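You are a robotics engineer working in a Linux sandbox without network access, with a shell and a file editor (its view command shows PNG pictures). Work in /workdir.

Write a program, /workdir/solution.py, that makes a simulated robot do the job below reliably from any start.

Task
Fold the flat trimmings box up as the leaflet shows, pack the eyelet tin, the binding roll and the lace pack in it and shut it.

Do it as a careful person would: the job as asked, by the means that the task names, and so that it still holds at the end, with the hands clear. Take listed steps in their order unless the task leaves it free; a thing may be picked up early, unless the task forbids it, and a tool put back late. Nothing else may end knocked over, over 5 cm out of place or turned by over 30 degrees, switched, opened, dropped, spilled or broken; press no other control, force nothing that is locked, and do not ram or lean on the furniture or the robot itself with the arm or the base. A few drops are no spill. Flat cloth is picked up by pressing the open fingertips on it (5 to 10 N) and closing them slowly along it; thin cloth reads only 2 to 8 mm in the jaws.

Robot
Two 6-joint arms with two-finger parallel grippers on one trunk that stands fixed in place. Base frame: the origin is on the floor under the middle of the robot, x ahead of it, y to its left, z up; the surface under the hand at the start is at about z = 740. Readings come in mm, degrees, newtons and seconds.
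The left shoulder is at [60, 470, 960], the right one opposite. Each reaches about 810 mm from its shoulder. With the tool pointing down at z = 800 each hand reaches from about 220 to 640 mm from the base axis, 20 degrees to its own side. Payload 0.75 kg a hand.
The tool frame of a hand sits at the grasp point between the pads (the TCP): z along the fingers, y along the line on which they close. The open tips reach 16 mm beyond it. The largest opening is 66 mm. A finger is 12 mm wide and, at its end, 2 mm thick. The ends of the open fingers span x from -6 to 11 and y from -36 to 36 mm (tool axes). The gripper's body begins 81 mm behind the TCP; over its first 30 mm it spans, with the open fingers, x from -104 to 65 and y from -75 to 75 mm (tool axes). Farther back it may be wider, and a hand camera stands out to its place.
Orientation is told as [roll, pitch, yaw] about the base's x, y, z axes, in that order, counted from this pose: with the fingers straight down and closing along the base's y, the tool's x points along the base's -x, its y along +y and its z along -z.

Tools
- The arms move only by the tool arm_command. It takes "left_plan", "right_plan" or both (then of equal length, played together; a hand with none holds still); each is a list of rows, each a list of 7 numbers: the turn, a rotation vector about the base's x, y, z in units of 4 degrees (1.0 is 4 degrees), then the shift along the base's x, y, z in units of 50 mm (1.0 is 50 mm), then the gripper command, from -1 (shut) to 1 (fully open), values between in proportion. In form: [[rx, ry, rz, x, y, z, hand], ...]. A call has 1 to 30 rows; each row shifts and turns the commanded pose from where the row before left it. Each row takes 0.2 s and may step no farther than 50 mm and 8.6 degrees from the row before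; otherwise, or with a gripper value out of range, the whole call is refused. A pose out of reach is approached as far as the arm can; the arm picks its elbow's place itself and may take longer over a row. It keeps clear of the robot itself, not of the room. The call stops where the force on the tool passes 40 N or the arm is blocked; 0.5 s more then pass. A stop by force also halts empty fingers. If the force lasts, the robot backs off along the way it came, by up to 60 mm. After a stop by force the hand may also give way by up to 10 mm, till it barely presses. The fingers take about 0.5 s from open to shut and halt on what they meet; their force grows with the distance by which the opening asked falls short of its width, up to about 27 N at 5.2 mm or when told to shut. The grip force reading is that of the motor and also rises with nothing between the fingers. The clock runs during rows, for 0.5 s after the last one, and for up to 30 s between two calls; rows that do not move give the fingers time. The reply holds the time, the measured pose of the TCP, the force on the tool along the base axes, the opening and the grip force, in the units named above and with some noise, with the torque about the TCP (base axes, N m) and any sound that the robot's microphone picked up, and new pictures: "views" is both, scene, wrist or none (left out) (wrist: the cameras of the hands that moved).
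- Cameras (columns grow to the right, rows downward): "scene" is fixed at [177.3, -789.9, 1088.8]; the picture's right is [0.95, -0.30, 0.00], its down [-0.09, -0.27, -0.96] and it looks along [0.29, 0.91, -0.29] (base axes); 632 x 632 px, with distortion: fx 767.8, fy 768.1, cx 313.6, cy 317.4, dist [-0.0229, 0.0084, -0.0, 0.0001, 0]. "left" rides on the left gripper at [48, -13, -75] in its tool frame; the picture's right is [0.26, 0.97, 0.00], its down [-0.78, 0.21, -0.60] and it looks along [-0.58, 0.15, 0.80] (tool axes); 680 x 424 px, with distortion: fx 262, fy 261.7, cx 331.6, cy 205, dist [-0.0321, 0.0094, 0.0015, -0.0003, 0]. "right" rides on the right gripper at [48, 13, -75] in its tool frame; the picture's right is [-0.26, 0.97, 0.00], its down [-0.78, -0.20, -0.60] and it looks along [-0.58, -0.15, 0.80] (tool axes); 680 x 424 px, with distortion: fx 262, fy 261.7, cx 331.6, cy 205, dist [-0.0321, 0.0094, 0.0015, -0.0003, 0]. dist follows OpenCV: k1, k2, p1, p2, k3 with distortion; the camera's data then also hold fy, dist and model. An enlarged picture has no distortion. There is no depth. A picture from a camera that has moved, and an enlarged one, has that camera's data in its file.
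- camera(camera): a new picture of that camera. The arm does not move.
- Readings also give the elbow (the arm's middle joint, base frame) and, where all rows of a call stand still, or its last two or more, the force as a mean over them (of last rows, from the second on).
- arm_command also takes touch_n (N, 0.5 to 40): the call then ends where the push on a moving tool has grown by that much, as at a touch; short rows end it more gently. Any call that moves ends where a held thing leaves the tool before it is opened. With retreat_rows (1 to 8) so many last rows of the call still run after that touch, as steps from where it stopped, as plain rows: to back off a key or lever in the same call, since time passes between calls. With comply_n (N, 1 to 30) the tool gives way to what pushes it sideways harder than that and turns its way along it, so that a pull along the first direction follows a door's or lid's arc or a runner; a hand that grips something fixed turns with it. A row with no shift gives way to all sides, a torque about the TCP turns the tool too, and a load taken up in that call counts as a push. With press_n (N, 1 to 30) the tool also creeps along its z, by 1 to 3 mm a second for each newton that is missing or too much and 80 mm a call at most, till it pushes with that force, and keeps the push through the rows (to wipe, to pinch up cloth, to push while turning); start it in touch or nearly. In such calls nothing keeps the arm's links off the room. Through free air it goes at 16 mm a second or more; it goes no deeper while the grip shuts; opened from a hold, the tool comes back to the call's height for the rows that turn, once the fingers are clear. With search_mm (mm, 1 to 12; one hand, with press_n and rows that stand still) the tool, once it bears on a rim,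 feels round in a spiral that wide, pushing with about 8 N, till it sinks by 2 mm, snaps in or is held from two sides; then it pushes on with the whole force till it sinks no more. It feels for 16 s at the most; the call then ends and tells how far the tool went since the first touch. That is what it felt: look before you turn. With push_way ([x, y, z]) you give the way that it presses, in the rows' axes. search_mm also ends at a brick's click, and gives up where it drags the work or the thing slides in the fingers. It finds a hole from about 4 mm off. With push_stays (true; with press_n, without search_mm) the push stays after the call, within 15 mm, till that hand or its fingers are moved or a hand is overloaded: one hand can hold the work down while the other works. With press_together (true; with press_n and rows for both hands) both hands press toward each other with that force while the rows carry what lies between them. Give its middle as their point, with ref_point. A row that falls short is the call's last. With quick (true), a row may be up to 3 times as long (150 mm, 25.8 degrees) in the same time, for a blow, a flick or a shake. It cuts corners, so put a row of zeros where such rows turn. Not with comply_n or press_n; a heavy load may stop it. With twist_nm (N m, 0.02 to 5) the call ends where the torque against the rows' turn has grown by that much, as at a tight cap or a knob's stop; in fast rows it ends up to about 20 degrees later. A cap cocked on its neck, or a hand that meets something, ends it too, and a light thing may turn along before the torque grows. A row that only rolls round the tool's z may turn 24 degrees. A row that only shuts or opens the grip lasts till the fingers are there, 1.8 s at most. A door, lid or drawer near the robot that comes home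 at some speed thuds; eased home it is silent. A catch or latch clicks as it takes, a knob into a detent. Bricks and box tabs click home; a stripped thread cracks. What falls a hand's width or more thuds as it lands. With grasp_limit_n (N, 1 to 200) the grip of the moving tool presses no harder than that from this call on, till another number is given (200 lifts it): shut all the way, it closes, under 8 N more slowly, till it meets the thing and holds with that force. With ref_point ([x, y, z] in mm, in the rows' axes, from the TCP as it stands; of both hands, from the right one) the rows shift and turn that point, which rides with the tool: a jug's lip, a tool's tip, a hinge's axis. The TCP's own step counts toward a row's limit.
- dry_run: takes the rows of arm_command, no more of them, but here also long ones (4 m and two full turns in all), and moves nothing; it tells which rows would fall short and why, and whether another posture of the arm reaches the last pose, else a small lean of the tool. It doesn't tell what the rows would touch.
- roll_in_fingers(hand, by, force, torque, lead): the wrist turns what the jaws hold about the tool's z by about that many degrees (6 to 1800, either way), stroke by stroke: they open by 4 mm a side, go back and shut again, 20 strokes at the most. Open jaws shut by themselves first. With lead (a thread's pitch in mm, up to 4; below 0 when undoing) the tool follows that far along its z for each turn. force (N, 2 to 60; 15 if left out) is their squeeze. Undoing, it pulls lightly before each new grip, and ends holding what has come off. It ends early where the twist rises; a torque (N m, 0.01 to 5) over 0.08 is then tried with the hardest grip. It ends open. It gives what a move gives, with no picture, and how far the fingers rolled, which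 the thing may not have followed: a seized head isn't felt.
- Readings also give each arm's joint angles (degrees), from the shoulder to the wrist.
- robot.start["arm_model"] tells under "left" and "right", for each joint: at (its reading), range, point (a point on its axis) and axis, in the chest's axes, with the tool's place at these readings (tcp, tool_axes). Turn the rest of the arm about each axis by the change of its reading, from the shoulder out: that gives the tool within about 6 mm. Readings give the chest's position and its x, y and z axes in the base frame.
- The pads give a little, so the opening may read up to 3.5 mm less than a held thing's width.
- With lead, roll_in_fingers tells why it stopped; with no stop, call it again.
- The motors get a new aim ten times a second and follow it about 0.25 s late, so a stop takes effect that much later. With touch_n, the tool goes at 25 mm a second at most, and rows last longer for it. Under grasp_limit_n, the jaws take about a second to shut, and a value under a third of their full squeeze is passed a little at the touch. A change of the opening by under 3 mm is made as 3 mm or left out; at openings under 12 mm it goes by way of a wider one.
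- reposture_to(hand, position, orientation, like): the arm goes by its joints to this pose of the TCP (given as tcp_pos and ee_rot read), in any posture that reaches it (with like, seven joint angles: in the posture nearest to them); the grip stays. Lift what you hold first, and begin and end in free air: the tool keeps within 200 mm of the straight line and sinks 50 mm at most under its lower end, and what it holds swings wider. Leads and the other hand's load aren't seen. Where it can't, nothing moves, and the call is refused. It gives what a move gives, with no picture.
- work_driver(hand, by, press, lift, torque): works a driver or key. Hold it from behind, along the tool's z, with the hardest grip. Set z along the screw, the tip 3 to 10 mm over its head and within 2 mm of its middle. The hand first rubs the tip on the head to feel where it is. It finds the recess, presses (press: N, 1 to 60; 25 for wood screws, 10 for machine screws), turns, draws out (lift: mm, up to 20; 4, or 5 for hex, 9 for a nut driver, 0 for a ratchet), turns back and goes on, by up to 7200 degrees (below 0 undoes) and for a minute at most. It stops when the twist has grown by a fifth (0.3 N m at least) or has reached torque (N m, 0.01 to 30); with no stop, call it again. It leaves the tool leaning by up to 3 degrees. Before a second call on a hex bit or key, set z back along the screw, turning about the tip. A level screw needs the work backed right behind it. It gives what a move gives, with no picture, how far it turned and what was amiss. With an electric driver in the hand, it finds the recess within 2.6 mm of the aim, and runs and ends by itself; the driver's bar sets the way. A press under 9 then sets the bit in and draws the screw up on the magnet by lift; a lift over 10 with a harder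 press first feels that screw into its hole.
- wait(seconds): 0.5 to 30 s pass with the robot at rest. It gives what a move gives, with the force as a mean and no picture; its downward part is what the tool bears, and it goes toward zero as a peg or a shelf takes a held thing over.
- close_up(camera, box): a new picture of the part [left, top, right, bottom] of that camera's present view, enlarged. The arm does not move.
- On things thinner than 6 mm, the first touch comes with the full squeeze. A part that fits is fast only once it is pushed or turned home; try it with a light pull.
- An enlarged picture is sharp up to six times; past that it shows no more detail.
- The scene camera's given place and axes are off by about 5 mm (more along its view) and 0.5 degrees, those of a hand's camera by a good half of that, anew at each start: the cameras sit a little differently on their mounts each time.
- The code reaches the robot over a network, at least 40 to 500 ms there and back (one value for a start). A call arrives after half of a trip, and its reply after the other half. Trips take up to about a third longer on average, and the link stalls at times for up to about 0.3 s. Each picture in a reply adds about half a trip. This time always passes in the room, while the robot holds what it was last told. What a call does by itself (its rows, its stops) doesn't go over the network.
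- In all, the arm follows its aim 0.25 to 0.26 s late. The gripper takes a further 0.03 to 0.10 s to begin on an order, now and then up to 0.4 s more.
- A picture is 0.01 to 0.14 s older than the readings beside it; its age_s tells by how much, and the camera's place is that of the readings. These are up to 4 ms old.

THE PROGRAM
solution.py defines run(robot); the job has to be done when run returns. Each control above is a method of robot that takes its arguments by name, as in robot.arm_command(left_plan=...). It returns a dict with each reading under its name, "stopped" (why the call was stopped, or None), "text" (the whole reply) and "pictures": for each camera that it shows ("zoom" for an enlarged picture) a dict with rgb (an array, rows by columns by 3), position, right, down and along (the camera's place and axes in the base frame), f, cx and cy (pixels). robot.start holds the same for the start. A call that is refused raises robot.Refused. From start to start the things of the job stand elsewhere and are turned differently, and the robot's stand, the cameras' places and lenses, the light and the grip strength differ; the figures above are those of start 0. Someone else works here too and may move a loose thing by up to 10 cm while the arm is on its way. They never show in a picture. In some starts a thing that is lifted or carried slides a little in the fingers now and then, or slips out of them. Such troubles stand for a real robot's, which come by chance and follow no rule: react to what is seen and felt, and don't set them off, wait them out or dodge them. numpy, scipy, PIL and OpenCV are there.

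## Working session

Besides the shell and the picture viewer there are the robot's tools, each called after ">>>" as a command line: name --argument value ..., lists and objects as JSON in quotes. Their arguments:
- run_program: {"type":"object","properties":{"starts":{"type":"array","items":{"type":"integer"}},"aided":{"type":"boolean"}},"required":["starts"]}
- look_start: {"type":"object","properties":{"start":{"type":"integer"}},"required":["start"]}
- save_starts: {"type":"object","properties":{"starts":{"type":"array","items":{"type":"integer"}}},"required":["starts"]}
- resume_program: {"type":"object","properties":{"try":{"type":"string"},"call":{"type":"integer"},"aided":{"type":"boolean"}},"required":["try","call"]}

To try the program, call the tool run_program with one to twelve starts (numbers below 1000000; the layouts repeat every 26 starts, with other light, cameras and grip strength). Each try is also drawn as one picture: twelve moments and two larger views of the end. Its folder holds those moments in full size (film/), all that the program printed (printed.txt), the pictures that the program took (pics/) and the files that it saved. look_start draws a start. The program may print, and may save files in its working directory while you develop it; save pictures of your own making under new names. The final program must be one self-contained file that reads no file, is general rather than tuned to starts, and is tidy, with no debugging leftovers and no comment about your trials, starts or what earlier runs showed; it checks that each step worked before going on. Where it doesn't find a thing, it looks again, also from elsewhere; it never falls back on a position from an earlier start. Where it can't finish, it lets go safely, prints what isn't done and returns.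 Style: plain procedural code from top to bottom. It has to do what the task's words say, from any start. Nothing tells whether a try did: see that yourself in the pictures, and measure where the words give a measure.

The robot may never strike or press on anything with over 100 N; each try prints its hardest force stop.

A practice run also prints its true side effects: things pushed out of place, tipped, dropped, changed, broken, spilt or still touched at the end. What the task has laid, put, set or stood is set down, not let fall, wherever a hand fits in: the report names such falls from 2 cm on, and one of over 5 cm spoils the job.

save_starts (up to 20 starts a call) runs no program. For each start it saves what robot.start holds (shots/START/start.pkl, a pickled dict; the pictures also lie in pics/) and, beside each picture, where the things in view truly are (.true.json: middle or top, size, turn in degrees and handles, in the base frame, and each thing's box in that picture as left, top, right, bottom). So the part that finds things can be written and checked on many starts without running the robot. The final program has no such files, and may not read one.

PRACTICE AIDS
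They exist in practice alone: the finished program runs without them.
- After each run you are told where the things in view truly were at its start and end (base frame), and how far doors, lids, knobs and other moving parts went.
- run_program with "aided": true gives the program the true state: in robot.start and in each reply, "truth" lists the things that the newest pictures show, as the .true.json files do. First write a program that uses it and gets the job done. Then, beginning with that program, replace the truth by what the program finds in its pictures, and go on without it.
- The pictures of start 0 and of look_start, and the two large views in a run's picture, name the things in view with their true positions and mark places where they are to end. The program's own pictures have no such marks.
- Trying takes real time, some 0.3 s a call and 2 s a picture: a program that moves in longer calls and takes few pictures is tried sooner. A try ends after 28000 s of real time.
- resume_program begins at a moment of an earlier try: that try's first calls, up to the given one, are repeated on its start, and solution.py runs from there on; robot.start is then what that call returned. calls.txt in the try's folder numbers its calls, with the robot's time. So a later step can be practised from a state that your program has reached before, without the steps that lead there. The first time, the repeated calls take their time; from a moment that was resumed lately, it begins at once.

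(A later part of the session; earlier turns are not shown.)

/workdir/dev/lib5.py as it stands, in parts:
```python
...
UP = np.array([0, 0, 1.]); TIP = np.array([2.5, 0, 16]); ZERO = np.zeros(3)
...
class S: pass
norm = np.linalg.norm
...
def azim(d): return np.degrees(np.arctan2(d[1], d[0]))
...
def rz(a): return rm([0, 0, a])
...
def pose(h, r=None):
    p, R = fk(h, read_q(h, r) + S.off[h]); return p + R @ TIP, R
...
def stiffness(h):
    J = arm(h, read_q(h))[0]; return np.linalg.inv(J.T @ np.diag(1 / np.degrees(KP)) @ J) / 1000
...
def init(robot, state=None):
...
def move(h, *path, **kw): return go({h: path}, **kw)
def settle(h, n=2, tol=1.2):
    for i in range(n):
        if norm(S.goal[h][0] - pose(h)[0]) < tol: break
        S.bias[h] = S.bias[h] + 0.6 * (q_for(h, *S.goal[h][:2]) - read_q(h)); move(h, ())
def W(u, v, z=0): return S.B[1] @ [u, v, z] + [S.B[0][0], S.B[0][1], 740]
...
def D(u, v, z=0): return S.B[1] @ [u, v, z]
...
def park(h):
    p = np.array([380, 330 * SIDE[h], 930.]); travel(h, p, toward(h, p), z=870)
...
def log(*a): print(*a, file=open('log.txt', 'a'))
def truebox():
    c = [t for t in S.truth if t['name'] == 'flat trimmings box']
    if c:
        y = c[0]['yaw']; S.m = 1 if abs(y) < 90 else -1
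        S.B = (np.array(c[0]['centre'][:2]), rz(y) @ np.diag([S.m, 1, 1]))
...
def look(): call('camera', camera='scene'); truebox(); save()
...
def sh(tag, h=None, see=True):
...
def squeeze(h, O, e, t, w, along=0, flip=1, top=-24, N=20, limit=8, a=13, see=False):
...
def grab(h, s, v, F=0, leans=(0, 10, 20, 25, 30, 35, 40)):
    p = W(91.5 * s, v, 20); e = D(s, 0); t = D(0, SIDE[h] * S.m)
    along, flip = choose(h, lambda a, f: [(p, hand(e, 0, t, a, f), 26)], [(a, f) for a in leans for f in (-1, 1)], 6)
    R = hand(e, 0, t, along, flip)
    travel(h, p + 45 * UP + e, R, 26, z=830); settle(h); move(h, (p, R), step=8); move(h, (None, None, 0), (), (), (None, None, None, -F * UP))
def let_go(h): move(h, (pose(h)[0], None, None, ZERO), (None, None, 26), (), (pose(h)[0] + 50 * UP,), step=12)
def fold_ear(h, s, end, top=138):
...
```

```bash
cd /workdir; cat $(ls -d runs/* | tail -1)/log.txt | sed 's/array//g;s/np.float64//g' | grep -v leaned
```

```text
165 ((4.8257826108905695), (140.85462679292908)) l [71.6 16.7 23.2] [44.7 16.5 35.7] err [7.1 0.1 5. ] g 29.6 0.1 rbe=-6 rs=138 lfe=-33 ls=93 lbe=-37 [429   9 741  30   0]
167 ((6.8257826108905695), (142.50793984235233)) l [71.  16.7 22.7] [43.9 16.5 35.1] err [6.4 0.1 4.4] g 29.8 0.0 rbe=-10 rs=139 lfe=-33 ls=93 lbe=-37 [429   9 741  30   0]
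169 ((8.82578261089057), (144.6020898605014)) l [70.2 16.6 22. ] [42.9 16.8 34.3] err [5.5 0.2 3.7] g 30.0 0.0 rbe=-14 rs=141 lfe=-33 ls=93 lbe=-37 [429   9 741  30   0]
171 ((10.82578261089057), (146.7611549374782)) l [69.7 16.7 21.1] [42.2 16.8 33.4] err [4.9 0.2 2.8] g 30.1 0.3 rbe=-18 rs=143 lfe=-33 ls=93 lbe=-37 [429   9 741  30   0]
173 ((12.82578261089057), (147.96590712764205)) l [69.1 16.7 20.7] [41.3 16.9 33.1] err [4.2 0.3 2.4] g 30.4 0.6 rbe=-22 rs=144 lfe=-33 ls=93 lbe=-37 [429   9 741  30   0]
175 ((14.82578261089057), (150.03276411932413)) l [68.4 16.8 19.9] [40.5 17.2 32.3] err [3.4 0.5 1.6] g 30.5 1.2 rfe=-28 rbe=-28 rs=147 lfe=-33 ls=93 lbe=-37 [429   9 741  30   0]
177 ((16.82578261089057), (152.23498099524352)) l [67.7 16.7 19.1] [39.8 17.1 31.5] err [2.7 0.4 0.8] g 30.5 1.0 rfe=-35 rbe=-35 rs=149 lfe=-33 ls=93 lbe=-37 [429   9 741  30   0]
179 ((18.82578261089057), (159.52112528005148)) l [66.4 16.6 16. ] [38.  17.3 28.4] err [ 0.3  1.  -2.2] g 31.0 1.9 rfe=-68 rbe=-68 rs=158 lfe=-33 ls=93 lbe=-37 [428   9 741  30   0]
182 rest rfe=-41 rbe=-41 rs=95 lfe=-33 ls=93 lbe=-37 [428   9 741  30   0]
choose (20, 15, 1) 6.7
201 ('top', (0.3)) l [-55.4  46.   14.3]  err [ 0.1  1.5 -0.7] g 0.0 15.8 rfe=-41 rbe=-41 rs=94 lfe=-33 ls=83 lbe=146 [428   8 741  31   0]
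203 rest l [-71.1  98.2  53.8]  err [-0.2  1.3 -2.1] g 0.0 16.0 rfe=-41 rbe=-41 rs=94 lfe=-33 ls=81 lbe=85 [428   8 741  31   0]
choose (20, 15, 1) 14.7
223 ('top', (0.5)) l [56.5 43.3 14.2]  err [ 0.6 -0.3 -0.8] g 0.0 15.7 rfe=-41 rbe=154 rs=84 lfe=-33 ls=81 lbe=85 [428   8 741  30   0]
225 rest l [70.1 98.  52.4]  err [-1.3  2.  -3.4] g 0.0 15.8 rfe=-41 rbe=90 rs=82 lfe=-33 ls=81 lbe=85 [428   8 741  30   0]
choose (25, -1) 11.6
237 grabbed l [88.7 38.6 21.9] [90.8 38.5 21.9] err [-1.2  0.3  1.9] g 2.1 20.2 rfe=-41 rbe=81 rs=90 lfe=-33 ls=81 lbe=85 [430   7 741  31   0]
choose (-35, 25, 1) 0.4
```

```bash
cd /workdir/dev; cat >> lib5.py <<'E'
def carry(h, C, yaw):
    p0, Ra = pose(h); c0, y0 = np.r_[S.B[0], 0], azim(S.B[1][:, 1]) - 90; c1 = np.r_[C, 0]; Ra = S.goal[h][1]; p0[2] = S.goal[h][0][2]
    n = int(max(norm(c1 - c0) / 15, abs(yaw - y0) / 5)) + 1
    move(h, *[(c0 + (c1 - c0) * t + rz((yaw - y0) * t) @ (p0 - c0), rz((yaw - y0) * t) @ Ra, 0, ZERO) for t in np.linspace(0, 1, n + 1)], step=10, turn=3); settle(h)
def follow(h, path, axes, most=6, gain=0.7):
    F = ZERO; A = np.array(axes)
    for p, R, g, push, tag in path:
        move(h, (p, R, g, F + push), step=5, turn=4)
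        if S.r['stopped']: return False
        F = F + gain * A.T @ np.linalg.solve(A @ np.linalg.inv(stiffness(h)) @ A.T, A @ (p - pose(h)[0])); F = F * min(1, most / norm(F))
        if S.verbose: sh((tag, (S.B[1].T @ F).round(1), (S.B[1].T @ S.r[h + '_wrist_force']).round(1)), h)
    return True
E
cat > e44.py <<'E'
def run(robot):
    init(robot,'/workdir/runs/067_start15/state237.pkl'); truebox()
    carry('left',(405,-15),30); look(); sh('moved','left'); move('left',(None,None,None,-6*UP))
    fold_ear('right',1,-1,150); park('right'); let_go('left'); look()
    grab('left',-1,20,6,(15,10,0)); sh('grabbed','left'); truebox()
    fold_ear('right',-1,-1,150); park('right'); let_go('left'); look()
    park('left'); look(); sh('ears')
    log(squeeze('right',W(0,-112.1),D(0,-1),D(-1,0),47.9,20,1,-42,a=9)); look(); sh('sq')
E
cat lib5.py e44.py > ../solution.py
```

```text
(no output)
```

>>> resume_program --try "067_start15" --call 237 --aided true

```text
start 15: the program ran to its end; ended at 549 s after 83 calls; force stops 1, the hardest at 40 N; side effects: none; picture: runs/068_start15/film.png
truly, at the start (base frame, mm): flat trimmings box middle [474.0, -16.0, 741.0], turned -10.0 degrees; eyelet tin middle [379.0, 342.0, 748.0], turned -113.0 degrees; flat trimmings box inside top [475.0, -15.0, 743.0], turned -10.0 degrees; binding roll middle [629.0, 287.0, 748.0], turned 77.0 degrees; lace pack middle [426.0, -299.0, 748.0], turned 54.0 degrees; flat trimmings box lid flap middle [517.0, 238.0, 741.0], turned to 0.0 degrees (shut 90.0, open 0.0); flat trimmings box left lid wing middle [402.0, 177.0, 741.0], turned to 0.0 degrees (shut 90.0, open 0.0); flat trimmings box left front ear middle [348.0, -89.0, 741.0], turned to -0.0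 degrees (shut 90.0, open 0.0); flat trimmings box lid middle [504.0, 158.0, 741.0], turned to 0.0 degrees (shut 90.0, open 0.0); flat trimmings box left side middle [363.0, 2.0, 741.0], turned to 0.0 degrees (shut 90.0, open 0.0); flat trimmings box front wall middle [459.0, -106.0, 741.0], turned to -0.0 degrees (shut 90.0, open 0.0); flat trimmings box wall top middle [455.0, -130.0, 741.0], turned to -0.0 degrees (shut 90.0, open 0.0); flat trimmings box inner wall middle [451.0, -154.0, 741.0], turned to 0.0 degrees (shut 90.0, open 0.0); flat trimmings box left back ear middle [378.0, 91.0, 741.0], turned to 0.0 degrees (shut 90.0, open 0.0); flat trimmings box back wall middle [489.0, 73.0, 741.0], turned to -0.0 degrees (shut 90.0, open 0.0); flat trimmings box right lid wing middle [606.0, 143.0, 741.0], turned to 0.0 degrees (shut 90.0, open 0.0)
truly, at the end (base frame, mm): flat trimmings box middle [403.0, -11.0, 742.0], turned 32.0 degrees; eyelet tin middle [379.0, 342.0, 748.0], turned -113.0 degrees; flat trimmings box inside top [402.0, -9.0, 743.0], turned 32.0 degrees; binding roll middle [629.0, 287.0, 748.0], turned 77.0 degrees; lace pack middle [426.0, -299.0, 748.0], turned 54.0 degrees; flat trimmings box inner wall middle [477.0, -128.0, 748.0], turned to -1.0 degrees (shut 90.0, open 0.0); flat trimmings box wall top middle [464.0, -108.0, 742.0], turned to 13.9 degrees (shut 90.0, open 0.0); flat trimmings box front wall middle [451.0, -87.0, 742.0], turned to -0.0 degrees (shut 90.0, open 0.0); flat trimmings box right front ear middle [493.0, -33.0, 763.0], turned to 85.8 degrees (shut 90.0, open 0.0); flat trimmings box left front ear middle [361.0, -142.0, 764.0], turned to -32.5 degrees (shut 90.0, open 0.0); flat trimmings box left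 side middle [326.0, -59.0, 763.0], turned to 92.3 degrees (shut 90.0, open 0.0); flat trimmings box right side middle [480.0, 38.0, 763.0], turned to 90.0 degrees (shut 90.0, open 0.0); flat trimmings box left back ear middle [310.0, 12.0, 762.0], turned to 84.6 degrees (shut 90.0, open 0.0); flat trimmings box right back ear middle [422.0, 84.0, 763.0], turned to 80.6 degrees (shut 90.0, open 0.0); flat trimmings box back wall middle [354.0, 66.0, 742.0], turned to -0.0 degrees (shut 90.0, open 0.0); flat trimmings box right lid wing middle [394.0, 196.0, 742.0], turned to 0.1 degrees (shut 90.0, open 0.0)
truly, parts that move: flat trimmings box lid flap turns from 90 (shut) to 0 (open) degrees: 0 at the start, 0 to 0 on the way, 0 at the end; flat trimmings box left lid wing turns from 90 (shut) to 0 (open) degrees: 0 at the start, 0 to 0 on the way, -0 at the end; flat trimmings box left front ear turns from 90 (shut) to 0 (open) degrees: -0 at the start, -32.8 to -0 on the way, -32.5 at the end; flat trimmings box lid turns from 90 (shut) to 0 (open) degrees: 0 at the start, -0.1 to 0.3 on the way, -0 at the end; flat trimmings box left side turns from 90 (shut) to 0 (open) degrees: 0 at the start, 0 to 93.3 on the way, 92.3 at the end; flat trimmings box front wall turns from 90 (shut) to 0 (open) degrees: -0 at the start, -0.2 to 0.2 on the way, -0 at the end; flat trimmings box wall top turns from 90 (shut) to 0 (open) degrees: -0 at the start, -0 to 37.1 on the way, 13.9 at the end; flat trimmings box inner wall turns from 90 (shut) to 0 (open) degrees: 0 at the start, -1 to 14.3 on the way, -1 at the end
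```

```bash
cd /workdir; cat $(ls -d runs/* | tail -1)/log.txt | sed 's/array//g;s/np.float64//g' | grep -v leaned
```

```text
242 moved l [88.5 39.4 22.3] [90.5 39.4 22.3] err [-1.5 -1.8  2.3] g 2.0 20.2 rfe=-41 rbe=81 rs=90 lfe=-33 ls=81 lbe=85 [404 -17 742  29   0]
choose (-25, 15, -1) 5.2
262 ('top', (0.9)) r [ 62.5 -31.1  13.1]  err [-1.1 -0.  -1.9] g 0.0 15.5 rfe=-41 rbe=81 rs=90 lfe=-33 ls=81 lbe=85 [404 -17 742  29   0]
264 rest r [  34.8 -101.7   52.9]  err [-0.6  1.3 -1.5] g 0.0 15.9 rfe=-41 rbe=81 rs=90 lfe=-33 ls=81 lbe=85 [404 -17 742  29   0]
choose (15, 1) 18.4
273 grabbed l [-92.9  21.   17.3] [-94.9  21.   17.3] err [-0.8  0.6 -2.7] g 2.0 20.2 rfe=86 rbe=81 rs=90 lfe=-33 ls=90 lbe=85 [405 -15 742  31   0]
choose (-20, 25, 1) 3.5
STOP stopped in row 5 (right hand): the force on the tool passed its limit at 40 N (the readings are from after the stop) (hand on the other arm); the commanded pose is now the measured one
292 ('top', (0.5)) r [-65.3 -33.6  18.3]  err [-0.3  1.6  3.3] g 0.0 0.0 rfe=86 rbe=81 rs=90 lfe=-33 ls=91 lbe=85 [403 -10 743  32   1]
294 rest r [ -33.5 -111.9   66.5]  err [ 6.9 -0.9 13.2] g 0.0 0.1 rfe=86 rbe=81 rs=90 lfe=-33 ls=91 lbe=85 [403 -10 743  32   1]
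302 ears rfe=86 rbe=81 rs=90 lfe=-32 ls=92 lbe=85 [403 -10 742  32   0]
level 0.8439850194408645 742.448706109196 744.4012647067461
309 pressed r [  -0.6 -101.8    4.6] [  -2.8 -165.4    2.8] err [-1.1 -0.1 -0.2] g 63.7 0.4 rfe=86 rbe=81 rs=90 lfe=-32 ls=92 lbe=85 [403 -10 742  32   0]
310 closed r [  -0.7 -103.3    4.6] [  -2.4 -159.9    2.5] err [-1.   0.5 -0.2] g 56.6 12.9 rfe=86 rbe=81 rs=90 lfe=-32 ls=92 lbe=85 [403 -10 742  32   0]
311 shut r [  -0.8 -103.4    4.7] [  -2.3 -159.9    2.4] err [-1.   0.5 -0.2] g 56.6 8.4 rfe=86 rbe=81 rs=90 lfe=-32 ls=92 lbe=85 [403 -10 742  32   0]
48.7
320 sq rfe=86 rbe=81 rs=90 wt=14 lfe=-32 ls=92 lbe=85 [403 -11 742  32   0]
```

```bash
cd /workdir; ls dev; wc dev/lib5.py; cat dev/lib5.py
```

```text
e1.py
e10.py
e11.py
e12.py
e13.py
e14.py
e15.py
e16.py
e17.py
e18.py
e19.py
e2.py
e20.py
e21.py
e22.py
e23.py
e24.py
e25.py
e26.py
e27.py
e28.py
e29.py
e3.py
e30.py
e31.py
e32.py
e33.py
e34.py
e35.py
e36.py
e37.py
e38.py
e39.py
e4.py
e40.py
e41.py
e42.py
e43.py
e44.py
e5.py
e6.py
e7.py
e8.py
e9.py
fit0.py
kin0.py
lib0.py
lib1.py
lib2.py
lib3.py
lib4.py
lib5.py
mont.py
ped.py
t1.py
t2.py
t3.py
t4.py
t5.py
t6.py
t7.py
t8.py
t9.py
top.py
vis0.py
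  321  4019 21948 dev/lib5.py
import pickle, time
import numpy as np
import cv2
from scipy.spatial.transform import Rotation as Rot
np.set_printoptions(precision=1, suppress=True, linewidth=250)
R0 = np.diag([-1.0, 1.0, -1.0]); RT = np.array([[0, 0, 1.], [0, 1, 0], [-1, 0, 0]])
SIDE = {'left': 1, 'right': -1}; OTHER = {'left': 'right', 'right': 'left'}
UP = np.array([0, 0, 1.]); TIP = np.array([2.5, 0, 16]); ZERO = np.zeros(3)
KP = np.radians([55, 250, 250, 40, 90, 40.])
QLO = np.array([-170, -100, 0, -175, 8, -174.]); QHI = np.array([170, 69, 175, 175, 125, 174.])
class S: pass
norm = np.linalg.norm
def sin(a): return np.sin(np.radians(a))
def cos(a): return np.cos(np.radians(a))
def unit(v): return np.asarray(v, float) / norm(v)
def azim(d): return np.degrees(np.arctan2(d[1], d[0]))
def rv(R): return np.degrees(cv2.Rodrigues(R)[0][:, 0])
def rm(v): return cv2.Rodrigues(np.radians(np.array(v, float)))[0]
def rx(a): return rm([a, 0, 0])
def ry(a): return rm([0, a, 0])
def rz(a): return rm([0, 0, a])
def shoulder(h): return np.array([60, 470 * SIDE[h], 960.])
def fk(h, q):
    A = rz(q[0]); F = A @ ry(q[1] + q[2] - 90); R = F @ rx(q[3]) @ ry(q[4]) @ rx(q[5]) @ RT
    return shoulder(h) + A @ ry(q[1]) @ [59.55, 0, 300] + 300 * F[:, 0] + 199.7 * R[:, 2], R
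def ik(h, p, R):
    w = p - 199.7 * R[:, 2] - shoulder(h)
    a = azim(w); d = norm(w); L = np.hypot(59.55, 300)
    el = np.degrees(np.arcsin(w[2] / d)); d = min(d, 605)
    al = np.degrees(np.arccos((L * L + d * d - 9e4) / (2 * L * d))); be = np.degrees(np.arccos((9e4 + d * d - L * L) / (600 * d)))
    q2 = 90 - el - al - 11.227; q3 = be - el + 90 - q2
    M = (rz(a) @ ry(be - el)).T @ R @ RT.T
    return np.array([a, q2, q3, np.degrees(np.arctan2(M[1, 0], -M[2, 0])), np.degrees(np.arccos(np.clip(M[0, 0], -1, 1))), np.degrees(np.arctan2(M[0, 1], M[0, 2]))])
def read_q(h, r=None):
    r = r or S.r
    return ik(h, np.array(r[h + '_tcp_pos']), Rot.from_euler('xyz', r[h + '_ee_rot'], degrees=True).as_matrix() @ R0)
def pose(h, r=None):
    p, R = fk(h, read_q(h, r) + S.off[h]); return p + R @ TIP, R
def q_for(h, p, R): return ik(h, np.array(p, float) - R @ TIP, R) - S.off[h]
def margin(h, p, R):
    q = q_for(h, p, R)
    if norm(fk(h, q + S.off[h])[0] + R @ TIP - p) > 0.5: return -99
    return min((q - QLO).min(), (QHI - q).min())
def arm(h, q):
    A = rz(q[0]); F = A @ ry(q[1] + q[2] - 90); G = F @ rx(q[3]); p, R = fk(h, q)
    sh = shoulder(h); el = sh + A @ ry(q[1]) @ [59.55, 0, 300]; wr = el + 300 * F[:, 0]
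    ax = np.array([A[:, 2], A[:, 1], A[:, 1], F[:, 0], G[:, 1], R[:, 2]]); o = np.array([sh, sh, el, wr, wr, wr])
    lever = lambda c: np.cross(ax, c - o) / 1000
    g = -9.81 * (0.8 * lever(sh + A @ ry(q[1]) @ [20, 0, 210])[:, 2] * [0, 1, 0, 0, 0, 0] + 0.6 * lever(el + 170 * F[:, 0])[:, 2] * [0, 1, 1, 0, 0, 0] + lever(wr + 80 * R[:, 2] - 10 * R[:, 0])[:, 2])
    return lever(p + R @ TIP), g * [0, 0.125, 0.125, 0.6, 0.45, 1.0], np.array([0.1, 0.15 + 0.083 * abs(g[1]), 0.43, 0.17, 0.2, 0.15])
def stiffness(h):
    J = arm(h, read_q(h))[0]; return np.linalg.inv(J.T @ np.diag(1 / np.degrees(KP)) @ J) / 1000
def call(name, **kw):
    r = getattr(S.robot, name)(**kw); S.n += 1
    if 'left_tcp_pos' in r: S.r = r
    if 'truth' in r and r.get('pictures'): S.truth = list({t['name']: t for t in S.truth + r['truth']}.values())
    return r
def save(): pickle.dump({k: v for k, v in vars(S).items() if k[0] != '_' and k not in ('robot', 'r')}, open('state%d.pkl' % S.n, 'wb'))
def init(robot, state=None):
    S.robot = robot; S.r = robot.start; S.n = 0; S.truth = S.r.get('truth')
    if state:
        for k, v in pickle.load(open(state, 'rb')).items(): setattr(S, k, v)
        return
    S.qc = {}; S.goal = {}; S.bias = {h: np.zeros(6) for h in SIDE}; S.gap = {h: 66 for h in SIDE}; truebox()
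    for h in SIDE:
        p = np.round(S.r[h + '_tcp_pos']); call('reposture_to', hand=h, position=list(p), orientation=[0, 0, 0])
        S.qc[h] = ik(h, p, R0); S.goal[h] = [*pose(h), ZERO]
def go(paths, step=25, rest=0, turn=6, views='none', **kw):
    """paths: hand -> list of (tip, orientation, gap, force); None keeps the last value"""
    m = len(next(iter(paths.values()))); rows = {h: [] for h in paths}
    qm = {h: read_q(h) for h in paths}; sg = {}
    for h in paths:
        J, sag, play = arm(h, qm[h])
        sg[h] = np.clip((S.qc[h] - S.bias[h] + sag - qm[h] - J @ S.goal[h][2] / KP) / play, -1, 1)
    for i in range(m):
        seg = {}
        for h, path in paths.items():
            p, R, g, F = (tuple(path[i]) + (None,) * 4)[:4]; p0, Ra, F0 = S.goal[h]
            seg[h] = (p0, Ra, F0, p0 if p is None else np.array(p, float), Ra if R is None else R, S.gap[h] if g is None else g, F0 if F is None else np.array(F, float))
        n = max(1, *[int(np.ceil(max(norm(p - p0) / step, norm(rv(R @ Ra.T)) / turn, norm(F - F0) / 6))) for p0, Ra, F0, p, R, g, F in seg.values()])
        for k in range(1, n + 1):
            C = {}
            for h, (p0, Ra, F0, p, R, g, F) in seg.items():
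                pk, Rk = p0 + (p - p0) * k / n, rm(rv(R @ Ra.T) * k / n) @ Ra
                q = q_for(h, pk, Rk); J, sag, play = arm(h, q)
                f = F0 + (F - F0) * k / n
                if f[2] < -3.5: sg[h] = np.clip((q - q_for(h, p0 + (p - p0) * (k - 1) / n, rm(rv(R @ Ra.T) * (k - 1) / n) @ Ra)) / 0.12, -1, 1)
                else: sg[h] = np.clip(sg[h] + (q - qm[h]) / 0.12, -1, 1)
                qm[h] = q
                C[h] = c = q - sag + play * sg[h] + J @ f / KP + S.bias[h]
                if (c < QLO).any() or (c > QHI).any() or margin(h, pk, Rk) < -50: raise RuntimeError('limit %s %s %s' % (h, c, pk))
            P = {h: (fk(h, S.qc[h]), fk(h, C[h])) for h in C}
            d = {h: np.r_[rv(b[1] @ a[1].T) / 4, (b[0] - a[0]) / 50] for h, (a, b) in P.items()}
            parts = max(int(max(norm(x[:3]) / 2.1, norm(x[3:]) / 0.98)) + 1 for x in d.values())
            for h in C: rows[h] += [list(d[h] / parts) + [seg[h][5] / 33 - 1]] * parts; S.qc[h] = C[h]
        for h, (p0, Ra, F0, p, R, g, F) in seg.items(): S.goal[h] = [p, R, F]; S.gap[h] = g
    for h in rows: rows[h] += [[0] * 6 + [S.gap[h] / 33 - 1]] * rest
    N = len(rows[h])
    for i in range(0, N, 30):
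        call('arm_command', views=views if i + 30 >= N else 'none', **{h + '_plan': [[float(x) for x in q] for q in v[i:i + 30]] for h, v in rows.items()}, **kw)
        for k in S.r:
            if 'reach' in k or 'short' in k or 'clear' in k: log('REACH', k, S.r[k]); S.lost |= set(paths)
        for l in S.r['text'].split('\n'):
            if 'sound' in l or 'click' in l: log('SOUND', l)
        if S.r['stopped']:
            log('STOP', S.r['stopped']); S.lost |= set(paths)
            for h in paths: S.qc[h] = read_q(h); S.goal[h] = [*pose(h), ZERO]
            break
    save()
    return S.r
def move(h, *path, **kw): return go({h: path}, **kw)
def settle(h, n=2, tol=1.2):
    for i in range(n):
        if norm(S.goal[h][0] - pose(h)[0]) < tol: break
        S.bias[h] = S.bias[h] + 0.6 * (q_for(h, *S.goal[h][:2]) - read_q(h)); move(h, ())
def W(u, v, z=0): return S.B[1] @ [u, v, z] + [S.B[0][0], S.B[0][1], 740]
def Lc(p): return S.B[1].T @ (p - [S.B[0][0], S.B[0][1], 740])
def D(u, v, z=0): return S.B[1] @ [u, v, z]
def toward(h, p, tilt=None, daz=0, roll=0):
    d = p - shoulder(h)
    return rz(azim(d) + daz) @ ry(-np.clip((norm(d[:2]) - 430) / 6.5, 0, 45) if tilt is None else -tilt) @ rz(roll) @ R0
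def hand(e, lean, t, along=0, flip=1):
    """closing along e; body leans toward e by lean and toward t by along; the camera is on t's side unless flip is -1"""
    z = -(cos(along) * (cos(lean) * UP + sin(lean) * e) + sin(along) * t); y = cos(lean) * e - sin(lean) * UP
    y = y * np.sign(np.cross(y, z) @ t) * flip
    return np.array([np.cross(y, z), y, z]).T
def home(h): return np.array([380, 330 * SIDE[h], 930.])
def travel(h, p, R, g=None, z=870):
    p0, Ra, _ = S.goal[h]; o = OTHER[h]; other = balls(o, *S.goal[o][:2], S.gap[o]); S.bias[h] = np.zeros(6)
    def fit(p, R):
        p = np.r_[p[:2], max(p[2], z)]
        for i in range(30):
            if margin(h, p, R) > 2: break
            p = p + unit((shoulder(h) - p) * [1, 1, 0]) * 6
        return p
    a, b = fit(p0, Ra), fit(p, R); move(h, (a, Ra, None, ZERO), step=20) if h in S.lost else None
    if h in S.lost:
        S.lost.discard(h); c, Rc = fk(h, q_for(h, a + 10 * UP, Ra)); c = np.round(c); S.qc[h] = ik(h, c, Rc)
        call('reposture_to', hand=h, position=list(c), orientation=list(Rot.from_matrix(Rc @ R0).as_euler('xyz', degrees=True)), like=list(np.insert(S.qc[h], 2, 0)))
    qa, qb = q_for(h, a, Ra), q_for(h, b, R); qh = q_for(h, home(h), R0); best = None
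    for back in (0, 0.1, 0.2, 0.4, 0.7, 1):
        Q = [qa] + [q + back * (qh - q) * [1, 1, 1, 0, 0, 0] for q in (qa, qb)] + [qb]; path = [(a, Ra, None, ZERO)]
        for q0, q1 in zip(Q, Q[1:]):
            n = int(abs(q1 - q0).max() / 10 + 0.99)
            for k in range(1, n + 1):
                t, Rk = fk(h, q0 + (q1 - q0) * k / n + S.off[h]); path.append((t + Rk @ TIP, Rk, g))
        room = [apart(balls(h, *x[:2], max(S.gap[h], g or 0)), other) for x in path]
        score = min(min(room) - min(20, room[0] - 2, room[-1] - 2), min(x[0][2] for x in path) - z + 12)
        if best is None or score > best[0]: best = score, path, min(room)
        if score >= 0: break
    score, path, room = best
    if min(room, apart(balls(h, p, R, S.gap[h] if g is None else g), other)) < 0: raise RuntimeError('hands would meet %s' % room)
    move(h, *path, (p, R, g), step=35, turn=8)
def park(h):
    p = np.array([380, 330 * SIDE[h], 930.]); travel(h, p, toward(h, p), z=870)
def hold(h, u, v, tilt=None, daz=0, roll=0, F=18, z=2.9):
    p = W(u, v, z); R = toward(h, p, tilt, daz, roll); p = p + UP * (6 * abs(R[2, 0]) + 2 * abs(R[2, 1]))
    travel(h, p + UP * 25, R, 0); move(h, (p, R), (None, None, None, -F * UP), step=6)
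def unhold(*hs, up=25):
    go({h: [(pose(h)[0], None, None, ZERO), (pose(h)[0] + UP * up,)] for h in hs}, step=8)
def drag(C, yaw, pts, F=13):
    for h in pts: hold(h, *pts[h], F=F)
    c0, y0 = np.r_[S.B[0], 0], azim(S.B[1][:, 0]); c1 = np.r_[C, 0]; p0 = {h: pose(h)[0] for h in pts}
    def at(h, t): return c0 + (c1 - c0) * t + rz((yaw - y0) * t) @ (p0[h] - c0)
    n = int(max(norm(at(h, 1) - p0[h]) for h in pts) / 12) + 1; push = {h: 3 * unit(at(h, 0.1) - p0[h]) for h in pts}
    for k in range(1, n + 6):
        aim = {h: at(h, min(k / n, 1)) for h in pts}
        go({h: [(aim[h], toward(h, aim[h]), 0, push[h] - F * UP)] for h in pts}, step=6)
        e = {h: (aim[h] - pose(h)[0]) * [1, 1, 0] for h in pts}; line = unit((aim['left'] - aim['right']) * [1, 1, 0]); s = (e['left'] - e['right']) @ line / 2
        if k >= n and max(norm(e[h] - SIDE[h] * s * line) for h in pts) < 3: break
        for h in pts:
            f = (push[h] + 0.6 * stiffness(h) @ (e[h] - SIDE[h] * s * line)) * [1, 1, 0]; push[h] = f * min(1, 8 / norm(f))
    unhold(*pts)
def finger(h, e):
    """inner corner of the fingertip on e's side"""
    p, R = pose(h); return p + R[:, 1] * np.sign(R[:, 1] @ e) * S.r[h + '_finger_gap'] / 2
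def mid(c, R, e, gap): return c - R[:, 1] * np.sign(R[:, 1] @ e) * gap / 2
# ---- development only
def log(*a): print(*a, file=open('log.txt', 'a'))
def truebox():
    c = [t for t in S.truth if t['name'] == 'flat trimmings box']
    if c:
        y = c[0]['yaw']; S.m = 1 if abs(y) < 90 else -1
        S.B = (np.array(c[0]['centre'][:2]), rz(y) @ np.diag([S.m, 1, 1]))
def angle(name): return ([t['now'] for t in S.truth if t['name'][19:] == name] + [0])[0]
def look(): call('camera', camera='scene'); truebox(); save()
def wait(s): call('wait', seconds=s); save()
def sh(tag, h=None, see=True):
    if see: call('camera', camera='scene'); save()
    B0 = S.B; truebox(); T = {t['name'][19:]: t for t in S.truth}
    ang = ' '.join('%s=%.0f' % (''.join(w[0] for w in k.split()), t['now']) for k, t in T.items() if 'now' in t and abs(t['now']) > 1.4)
    box = np.ravel([t['centre'] + [t['yaw'], t['tilt']] for t in S.truth if t['name'] == 'flat trimmings box']).astype(int)
    if h:
        P, R = pose(h); g = S.r[h + '_finger_gap']
        log(S.n, tag, h[0], Lc(P + R[:, 1] * g / 2), Lc(P - R[:, 1] * g / 2) if g > 1 else '', 'err', Lc(P) - Lc(S.goal[h][0]), 'g', g, S.r[h + '_gripper_force'], ang, box)
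    else: log(S.n, tag, ang, box)
    S.B = B0
def balls(h, p, R, gap):
    q = q_for(h, p, R); t = p - R @ TIP; L = []
    for s in (1, -1):
        L += [(2.5, s * (gap / 2 + 2), 12, 5), (0, s * (gap / 2 + 7), -10, 11), (-4, s * (gap / 2 + 12), -35, 17), (-6, s * (gap / 2 + 15), -62, 20), (0, s * 28, -95, 24), (0, s * 56, -95, 22)]
    L += [(0, 0, -95, 24), (-80, 0, -112, 31), (-40, 0, -128, 18), (50, -13 * SIDE[h], -80, 18), (0, 0, -135, 34), (0, 0, -170, 32), (0, 0, -200, 30)]
    L = np.array(L, float); L[:, :3] = L[:, :3] @ R.T + t
    el = shoulder(h) + rz(q[0]) @ ry(q[1]) @ [59.55, 0, 300]; wr = t - 199.7 * R[:, 2]
    return np.r_[L, [np.r_[wr + (el - wr) * k, 28] for k in (.15, .3, .5, .7)]]
def apart(A, B): return (norm(A[:, None, :3] - B[:, :3], axis=2) - A[:, None, 3] - B[:, 3]).min()
def clear(): return round(apart(*[balls(h, *pose(h), S.r[h + '_finger_gap']) for h in SIDE]))
S.off = {'left': np.array([-0.8, 1.0, -1.5, 2.1, 1.6, 0.5]), 'right': np.array([-0.2, -0.4, 0.8, 1.0, -1.1, 2.8])}
def squeeze(h, O, e, t, w, along=0, flip=1, top=-24, N=20, limit=8, a=13, see=False):
    gap = min(w + a + 7, 65)
    def about(c, lean, g, shut=None):
        R = hand(e, lean, t, along, flip); return mid(c, R, -e, g), R, shut
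    c = O - a * e + (2.9 + 6 * sin(along)) * UP; high = c + (gap * sin(7) - 2.9) * UP
    travel(h, *about(high + 22 * UP, 7, gap, gap), z=830); move(h, about(high + 5 * UP, 7, gap), step=5); settle(h)
    move(h, about(high, 7, gap), (None, None, None, -10 * UP), (), (), step=3); table = finger(h, e)[2]
    move(h, about(c, 2.6, gap), about(c, -2, gap), (None, None, None, -N * UP), (), turn=2.5); c = finger(h, -e)
    level = -2 + np.degrees((finger(h, e)[2] - table) / gap); log('level', level, table, c[2])
    move(h, about(c, level, gap), (), turn=2.5); sh('pressed', h, False)
    move(h, *[about(c + e * max(0, d - 7) * 0.6, level + 0.04 * d, gap - min(d, 7 + (d - 7) * 0.6), gap - d) for d in (3.5, 7, 10.5, 14)], (), ()); sh('closed', h, False)
    move(h, (None, None, 0), (), (), grasp_limit_n=limit)
    g = S.r[h + '_finger_gap']; c = finger(h, -e); sh('shut', h, False); a = g - w
    for l in np.linspace(0, top, 7)[1:]: move(h, about(c, l, a * cos(l) + np.sqrt(w * w - (a * sin(l)) ** 2)), turn=3); sh('leaned', h, see)
    g = S.r[h + '_finger_gap']; c = finger(h, -e)
    move(h, about(c, top, g + 8, g + 8), (None, None, None, ZERO), about(c + 15 * UP, top, g + 8), grasp_limit_n=200)
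    return g
def pinch_fold(h, O, e, t, w, along=0, flip=1, top=-8, N=20, a=1, limit=9, far=-44, strokes=3):
    gap = w + a + 8
    def about(c, lean, g, shut=None):
        R = hand(e, lean, t, along, flip); return mid(c, R, -e, g), R, shut
    c = O - a * e + (2.9 + 6 * sin(along)) * UP; high = c + (gap * sin(8) - 2.9) * UP
    travel(h, *about(high + 22 * UP, 8, gap, gap), z=830); move(h, about(high + 5 * UP, 8, gap), step=5); settle(h)
    move(h, about(high, 8, gap), (None, None, None, -10 * UP), (), (), step=3); table = finger(h, e)[2]
    move(h, about(c, 3.2, gap), about(c, -2, gap), (None, None, None, -N * UP), (), turn=2.5); c = finger(h, -e)
    level = -2 + np.degrees((finger(h, e)[2] - table) / gap); log('level', level, table, c[2])
    for stroke in range(strokes):
        move(h, about(c, level, gap), (), turn=5); g = gap
        while g > 3:
            g = max(g - 6, 3); move(h, about(c, level, g, g), (), grasp_limit_n=15)
            if S.r[h + '_finger_gap'] > g + 2: break
        g = S.r[h + '_finger_gap']
        move(h, about(c, level, g, 0), (), (), grasp_limit_n=limit); g = S.r[h + '_finger_gap']
        move(h, *[about(c, l, g - 2 * l / far) for l in np.linspace(0, far, 4)[1:]], (), turn=3); sh('leaned', h)
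        move(h, about(c, far, gap, gap), (), grasp_limit_n=200); level = -1
    move(h, about(c, -10, gap), (None, None, None, ZERO), about(c + 55 * UP, 0, gap), step=12); sh('rest')
def crank(h, at, angles, push=1.0, slope=0.02, most=9):
    """at(a) -> tip, orientation, way of pushing"""
    last = angles[0]
    for a in angles:
        p, R, n = at(a); push += slope * (a - last); last = a
        for again in range(3):
            move(h, (p, R, None, push * n), step=5); lag = (p - pose(h)[0]) @ n
            push = np.clip(push + 0.7 * lag / (n @ np.linalg.inv(stiffness(h)) @ n), 0, most)
            if S.verbose: sh((a, round(push, 1)), h)
            if lag < 7: break
        else: log('stalled', a); break
    return push
def sweeper(O, e, R, gap, along, radii):
    def at(a):
        r = np.interp(a, *radii); n = cos(a) * UP - sin(a) * e
        return mid(O + r * (cos(a) * e + sin(a) * UP) + 1.45 * (UP - n) + 6 * sin(along) * abs(n[2]) * UP, R, e, gap), R, n
    return at
def glide(h, p, R=None, step=6, gain=0.6):
    p0 = S.goal[h][0]; n = int(norm(p - p0) / step + 0.99)
    for k in range(1, n + 1):
        S.bias[h] = S.bias[h] + gain * (q_for(h, *S.goal[h][:2]) - read_q(h)); move(h, (p0 + (p - p0) * k / n, R), step=3)
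        if S.verbose: sh('glide', h, False)
S.verbose = 0; S.lost = set()
def scoop(h, O, e, R, w, gap, along):
    def c(r, z): return mid(O + r * e + (z + 6 * sin(along)) * UP, R, e, gap)
    travel(h, c(w + 25, 12), R, gap, z=790); move(h, (c(w + 19, 5), R), step=3); glide(h, c(w + 7, 3)); glide(h, c(w - 5, 3))
def room(h, p, R, gap=0):
    if margin(h, p, R) < -50: return -50
    q = q_for(h, p, R); mine = balls(h, p, R, gap); o = OTHER[h]; body = mine[12:]
    return min(65 - q[1], q[4] - 17, 120 - q[4], 168 - abs(q[5]), 168 - abs(q[3]), (apart(mine, balls(o, *S.goal[o][:2], S.gap[o])) - 8) / 2, (body[:, 2] - body[:, 3]).min() - 760)
def choose(h, poses, options, enough=4):
    scores = [min(room(h, *x) for x in poses(*o)) for o in options]
    k = int(np.argmax(np.minimum(scores, enough))); log('choose', options[k], round(scores[k], 1)); return options[k]
def fold_side(h, s, spot, top=146):
    e = D(s, 0); t = D(0, s); v = -48 if s < 0 else 25
    if abs(angle(sname(s, 'side'))) < 8:
        O = W(91.5 * s, v)
        along, flip = choose(h, lambda a, f: [(O + 15 * e + 12 * UP, hand(e, l, t, a, f), 60) for l in (3, -28)], [(a, 1) for a in (10, 15, 20, 25, 30)])
        log(squeeze(h, O, e, t, 43.2, along, flip, -30)); look()
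    O = W(91.5 * s, v * 0.7); travel(h, O + 70 * e + 60 * UP, hand(e, 20, t, 0 if s < 0 else 35), 30, z=800)
    hold(OTHER[h], *spot, F=20)
    rad = ([0, 30, 60, 130], [37, 36, 30, 27])
    lean, along, flip = choose(h, lambda l, a, f: [(mid(O + 68 * e + 8 * UP, hand(e, l, t, a, f), e, 30), hand(e, l, t, a, f), 30)] + [sweeper(O, e, hand(e, l, t, a, f), 30, a, rad)(x)[:2] + (30,) for x in (10, 90, top)], [(l, a, f) for l in (25, 20) for a in (0, 10, -10, 20, 25, 30, 35, 40) for f in (1, -1)])
    R = hand(e, lean, t, along, flip); scoop(h, O, e, R, 43.2, 30, abs(along))
    at = sweeper(O, e, R, 30, abs(along), rad)
    f = crank(h, at, [8, 18, 30, 45, 60, 75, 90, 105, 118, 130, 140, top - 4, top, top]); wait(5); sh(('top', round(f, 1)), h)
    move(h, *[at(a)[:2] + (None, ZERO) for a in (130, 110, 90, 75)], (at(75)[0] + 35 * UP,), step=8); look(); sh('rest', None, False)
def sname(s, what): return ('left ' if s * S.m < 0 else 'right ') + what
def grab(h, s, v, F=0, leans=(0, 10, 20, 25, 30, 35, 40)):
    p = W(91.5 * s, v, 20); e = D(s, 0); t = D(0, SIDE[h] * S.m)
    along, flip = choose(h, lambda a, f: [(p, hand(e, 0, t, a, f), 26)], [(a, f) for a in leans for f in (-1, 1)], 6)
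    R = hand(e, 0, t, along, flip)
    travel(h, p + 45 * UP + e, R, 26, z=830); settle(h); move(h, (p, R), step=8); move(h, (None, None, 0), (), (), (None, None, None, -F * UP))
def let_go(h): move(h, (pose(h)[0], None, None, ZERO), (None, None, 26), (), (pose(h)[0] + 50 * UP,), step=12)
def fold_ear(h, s, end, top=138):
    out = D(0, end); inw = D(-s, 0); r = 38 if end > 0 else 44
    name = sname(s, 'front ear' if end < 0 else 'back ear')
    def at(a, R):
        n = cos(a) * inw - sin(a) * out; over = max(0, 0.15 + 0.25 * abs(R[:, 1] @ n) - R[:, 2] @ n)
        return W(91.5 * s, 65.7 * end, 15) + r * (cos(a) * out + sin(a) * inw) - (1.5 + 6 * abs(R[:, 0] @ n) + 2 * abs(R[:, 1] @ n) + 22 * over) * n, R, n
    along, lean, flip = choose(h, lambda a, l, f: [at(x, hand(out, l, -inw, a, f))[:2] for x in (-20, 45, 90, top)], [(a, l, f) for a in (20, 14, -20, -25, -30, -35) for l in (15, 5, 25, 35) for f in (1, -1)], 2)
    R = hand(out, lean, -inw, along, flip); a0 = min(angle(name), 0) - 14
    travel(h, at(a0, R)[0] - 40 * R[:, 2], R, 0, z=830); move(h, at(a0, R)[:2], step=8)
    f = crank(h, lambda a: at(a, R), [*range(0, top - 5, 12), top, top], 0.3, 0.003, 4); wait(4); sh(('top', round(f, 1)), h)
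    move(h, *[at(a, R)[:2] + (None, ZERO) for a in (115, 95, 70)], (at(70, R)[0] - 45 * R[:, 2],), step=8); sh('rest', h)
def carry(h, C, yaw):
    p0, Ra = pose(h); c0, y0 = np.r_[S.B[0], 0], azim(S.B[1][:, 1]) - 90; c1 = np.r_[C, 0]; Ra = S.goal[h][1]; p0[2] = S.goal[h][0][2]
    n = int(max(norm(c1 - c0) / 15, abs(yaw - y0) / 5)) + 1
    move(h, *[(c0 + (c1 - c0) * t + rz((yaw - y0) * t) @ (p0 - c0), rz((yaw - y0) * t) @ Ra, 0, ZERO) for t in np.linspace(0, 1, n + 1)], step=10, turn=3); settle(h)
def follow(h, path, axes, most=6, gain=0.7):
    F = ZERO; A = np.array(axes)
    for p, R, g, push, tag in path:
        move(h, (p, R, g, F + push), step=5, turn=4)
        if S.r['stopped']: return False
        F = F + gain * A.T @ np.linalg.solve(A @ np.linalg.inv(stiffness(h)) @ A.T, A @ (p - pose(h)[0])); F = F * min(1, most / norm(F))
        if S.verbose: sh((tag, (S.B[1].T @ F).round(1), (S.B[1].T @ S.r[h + '_wrist_force']).round(1)), h)
    return True
```

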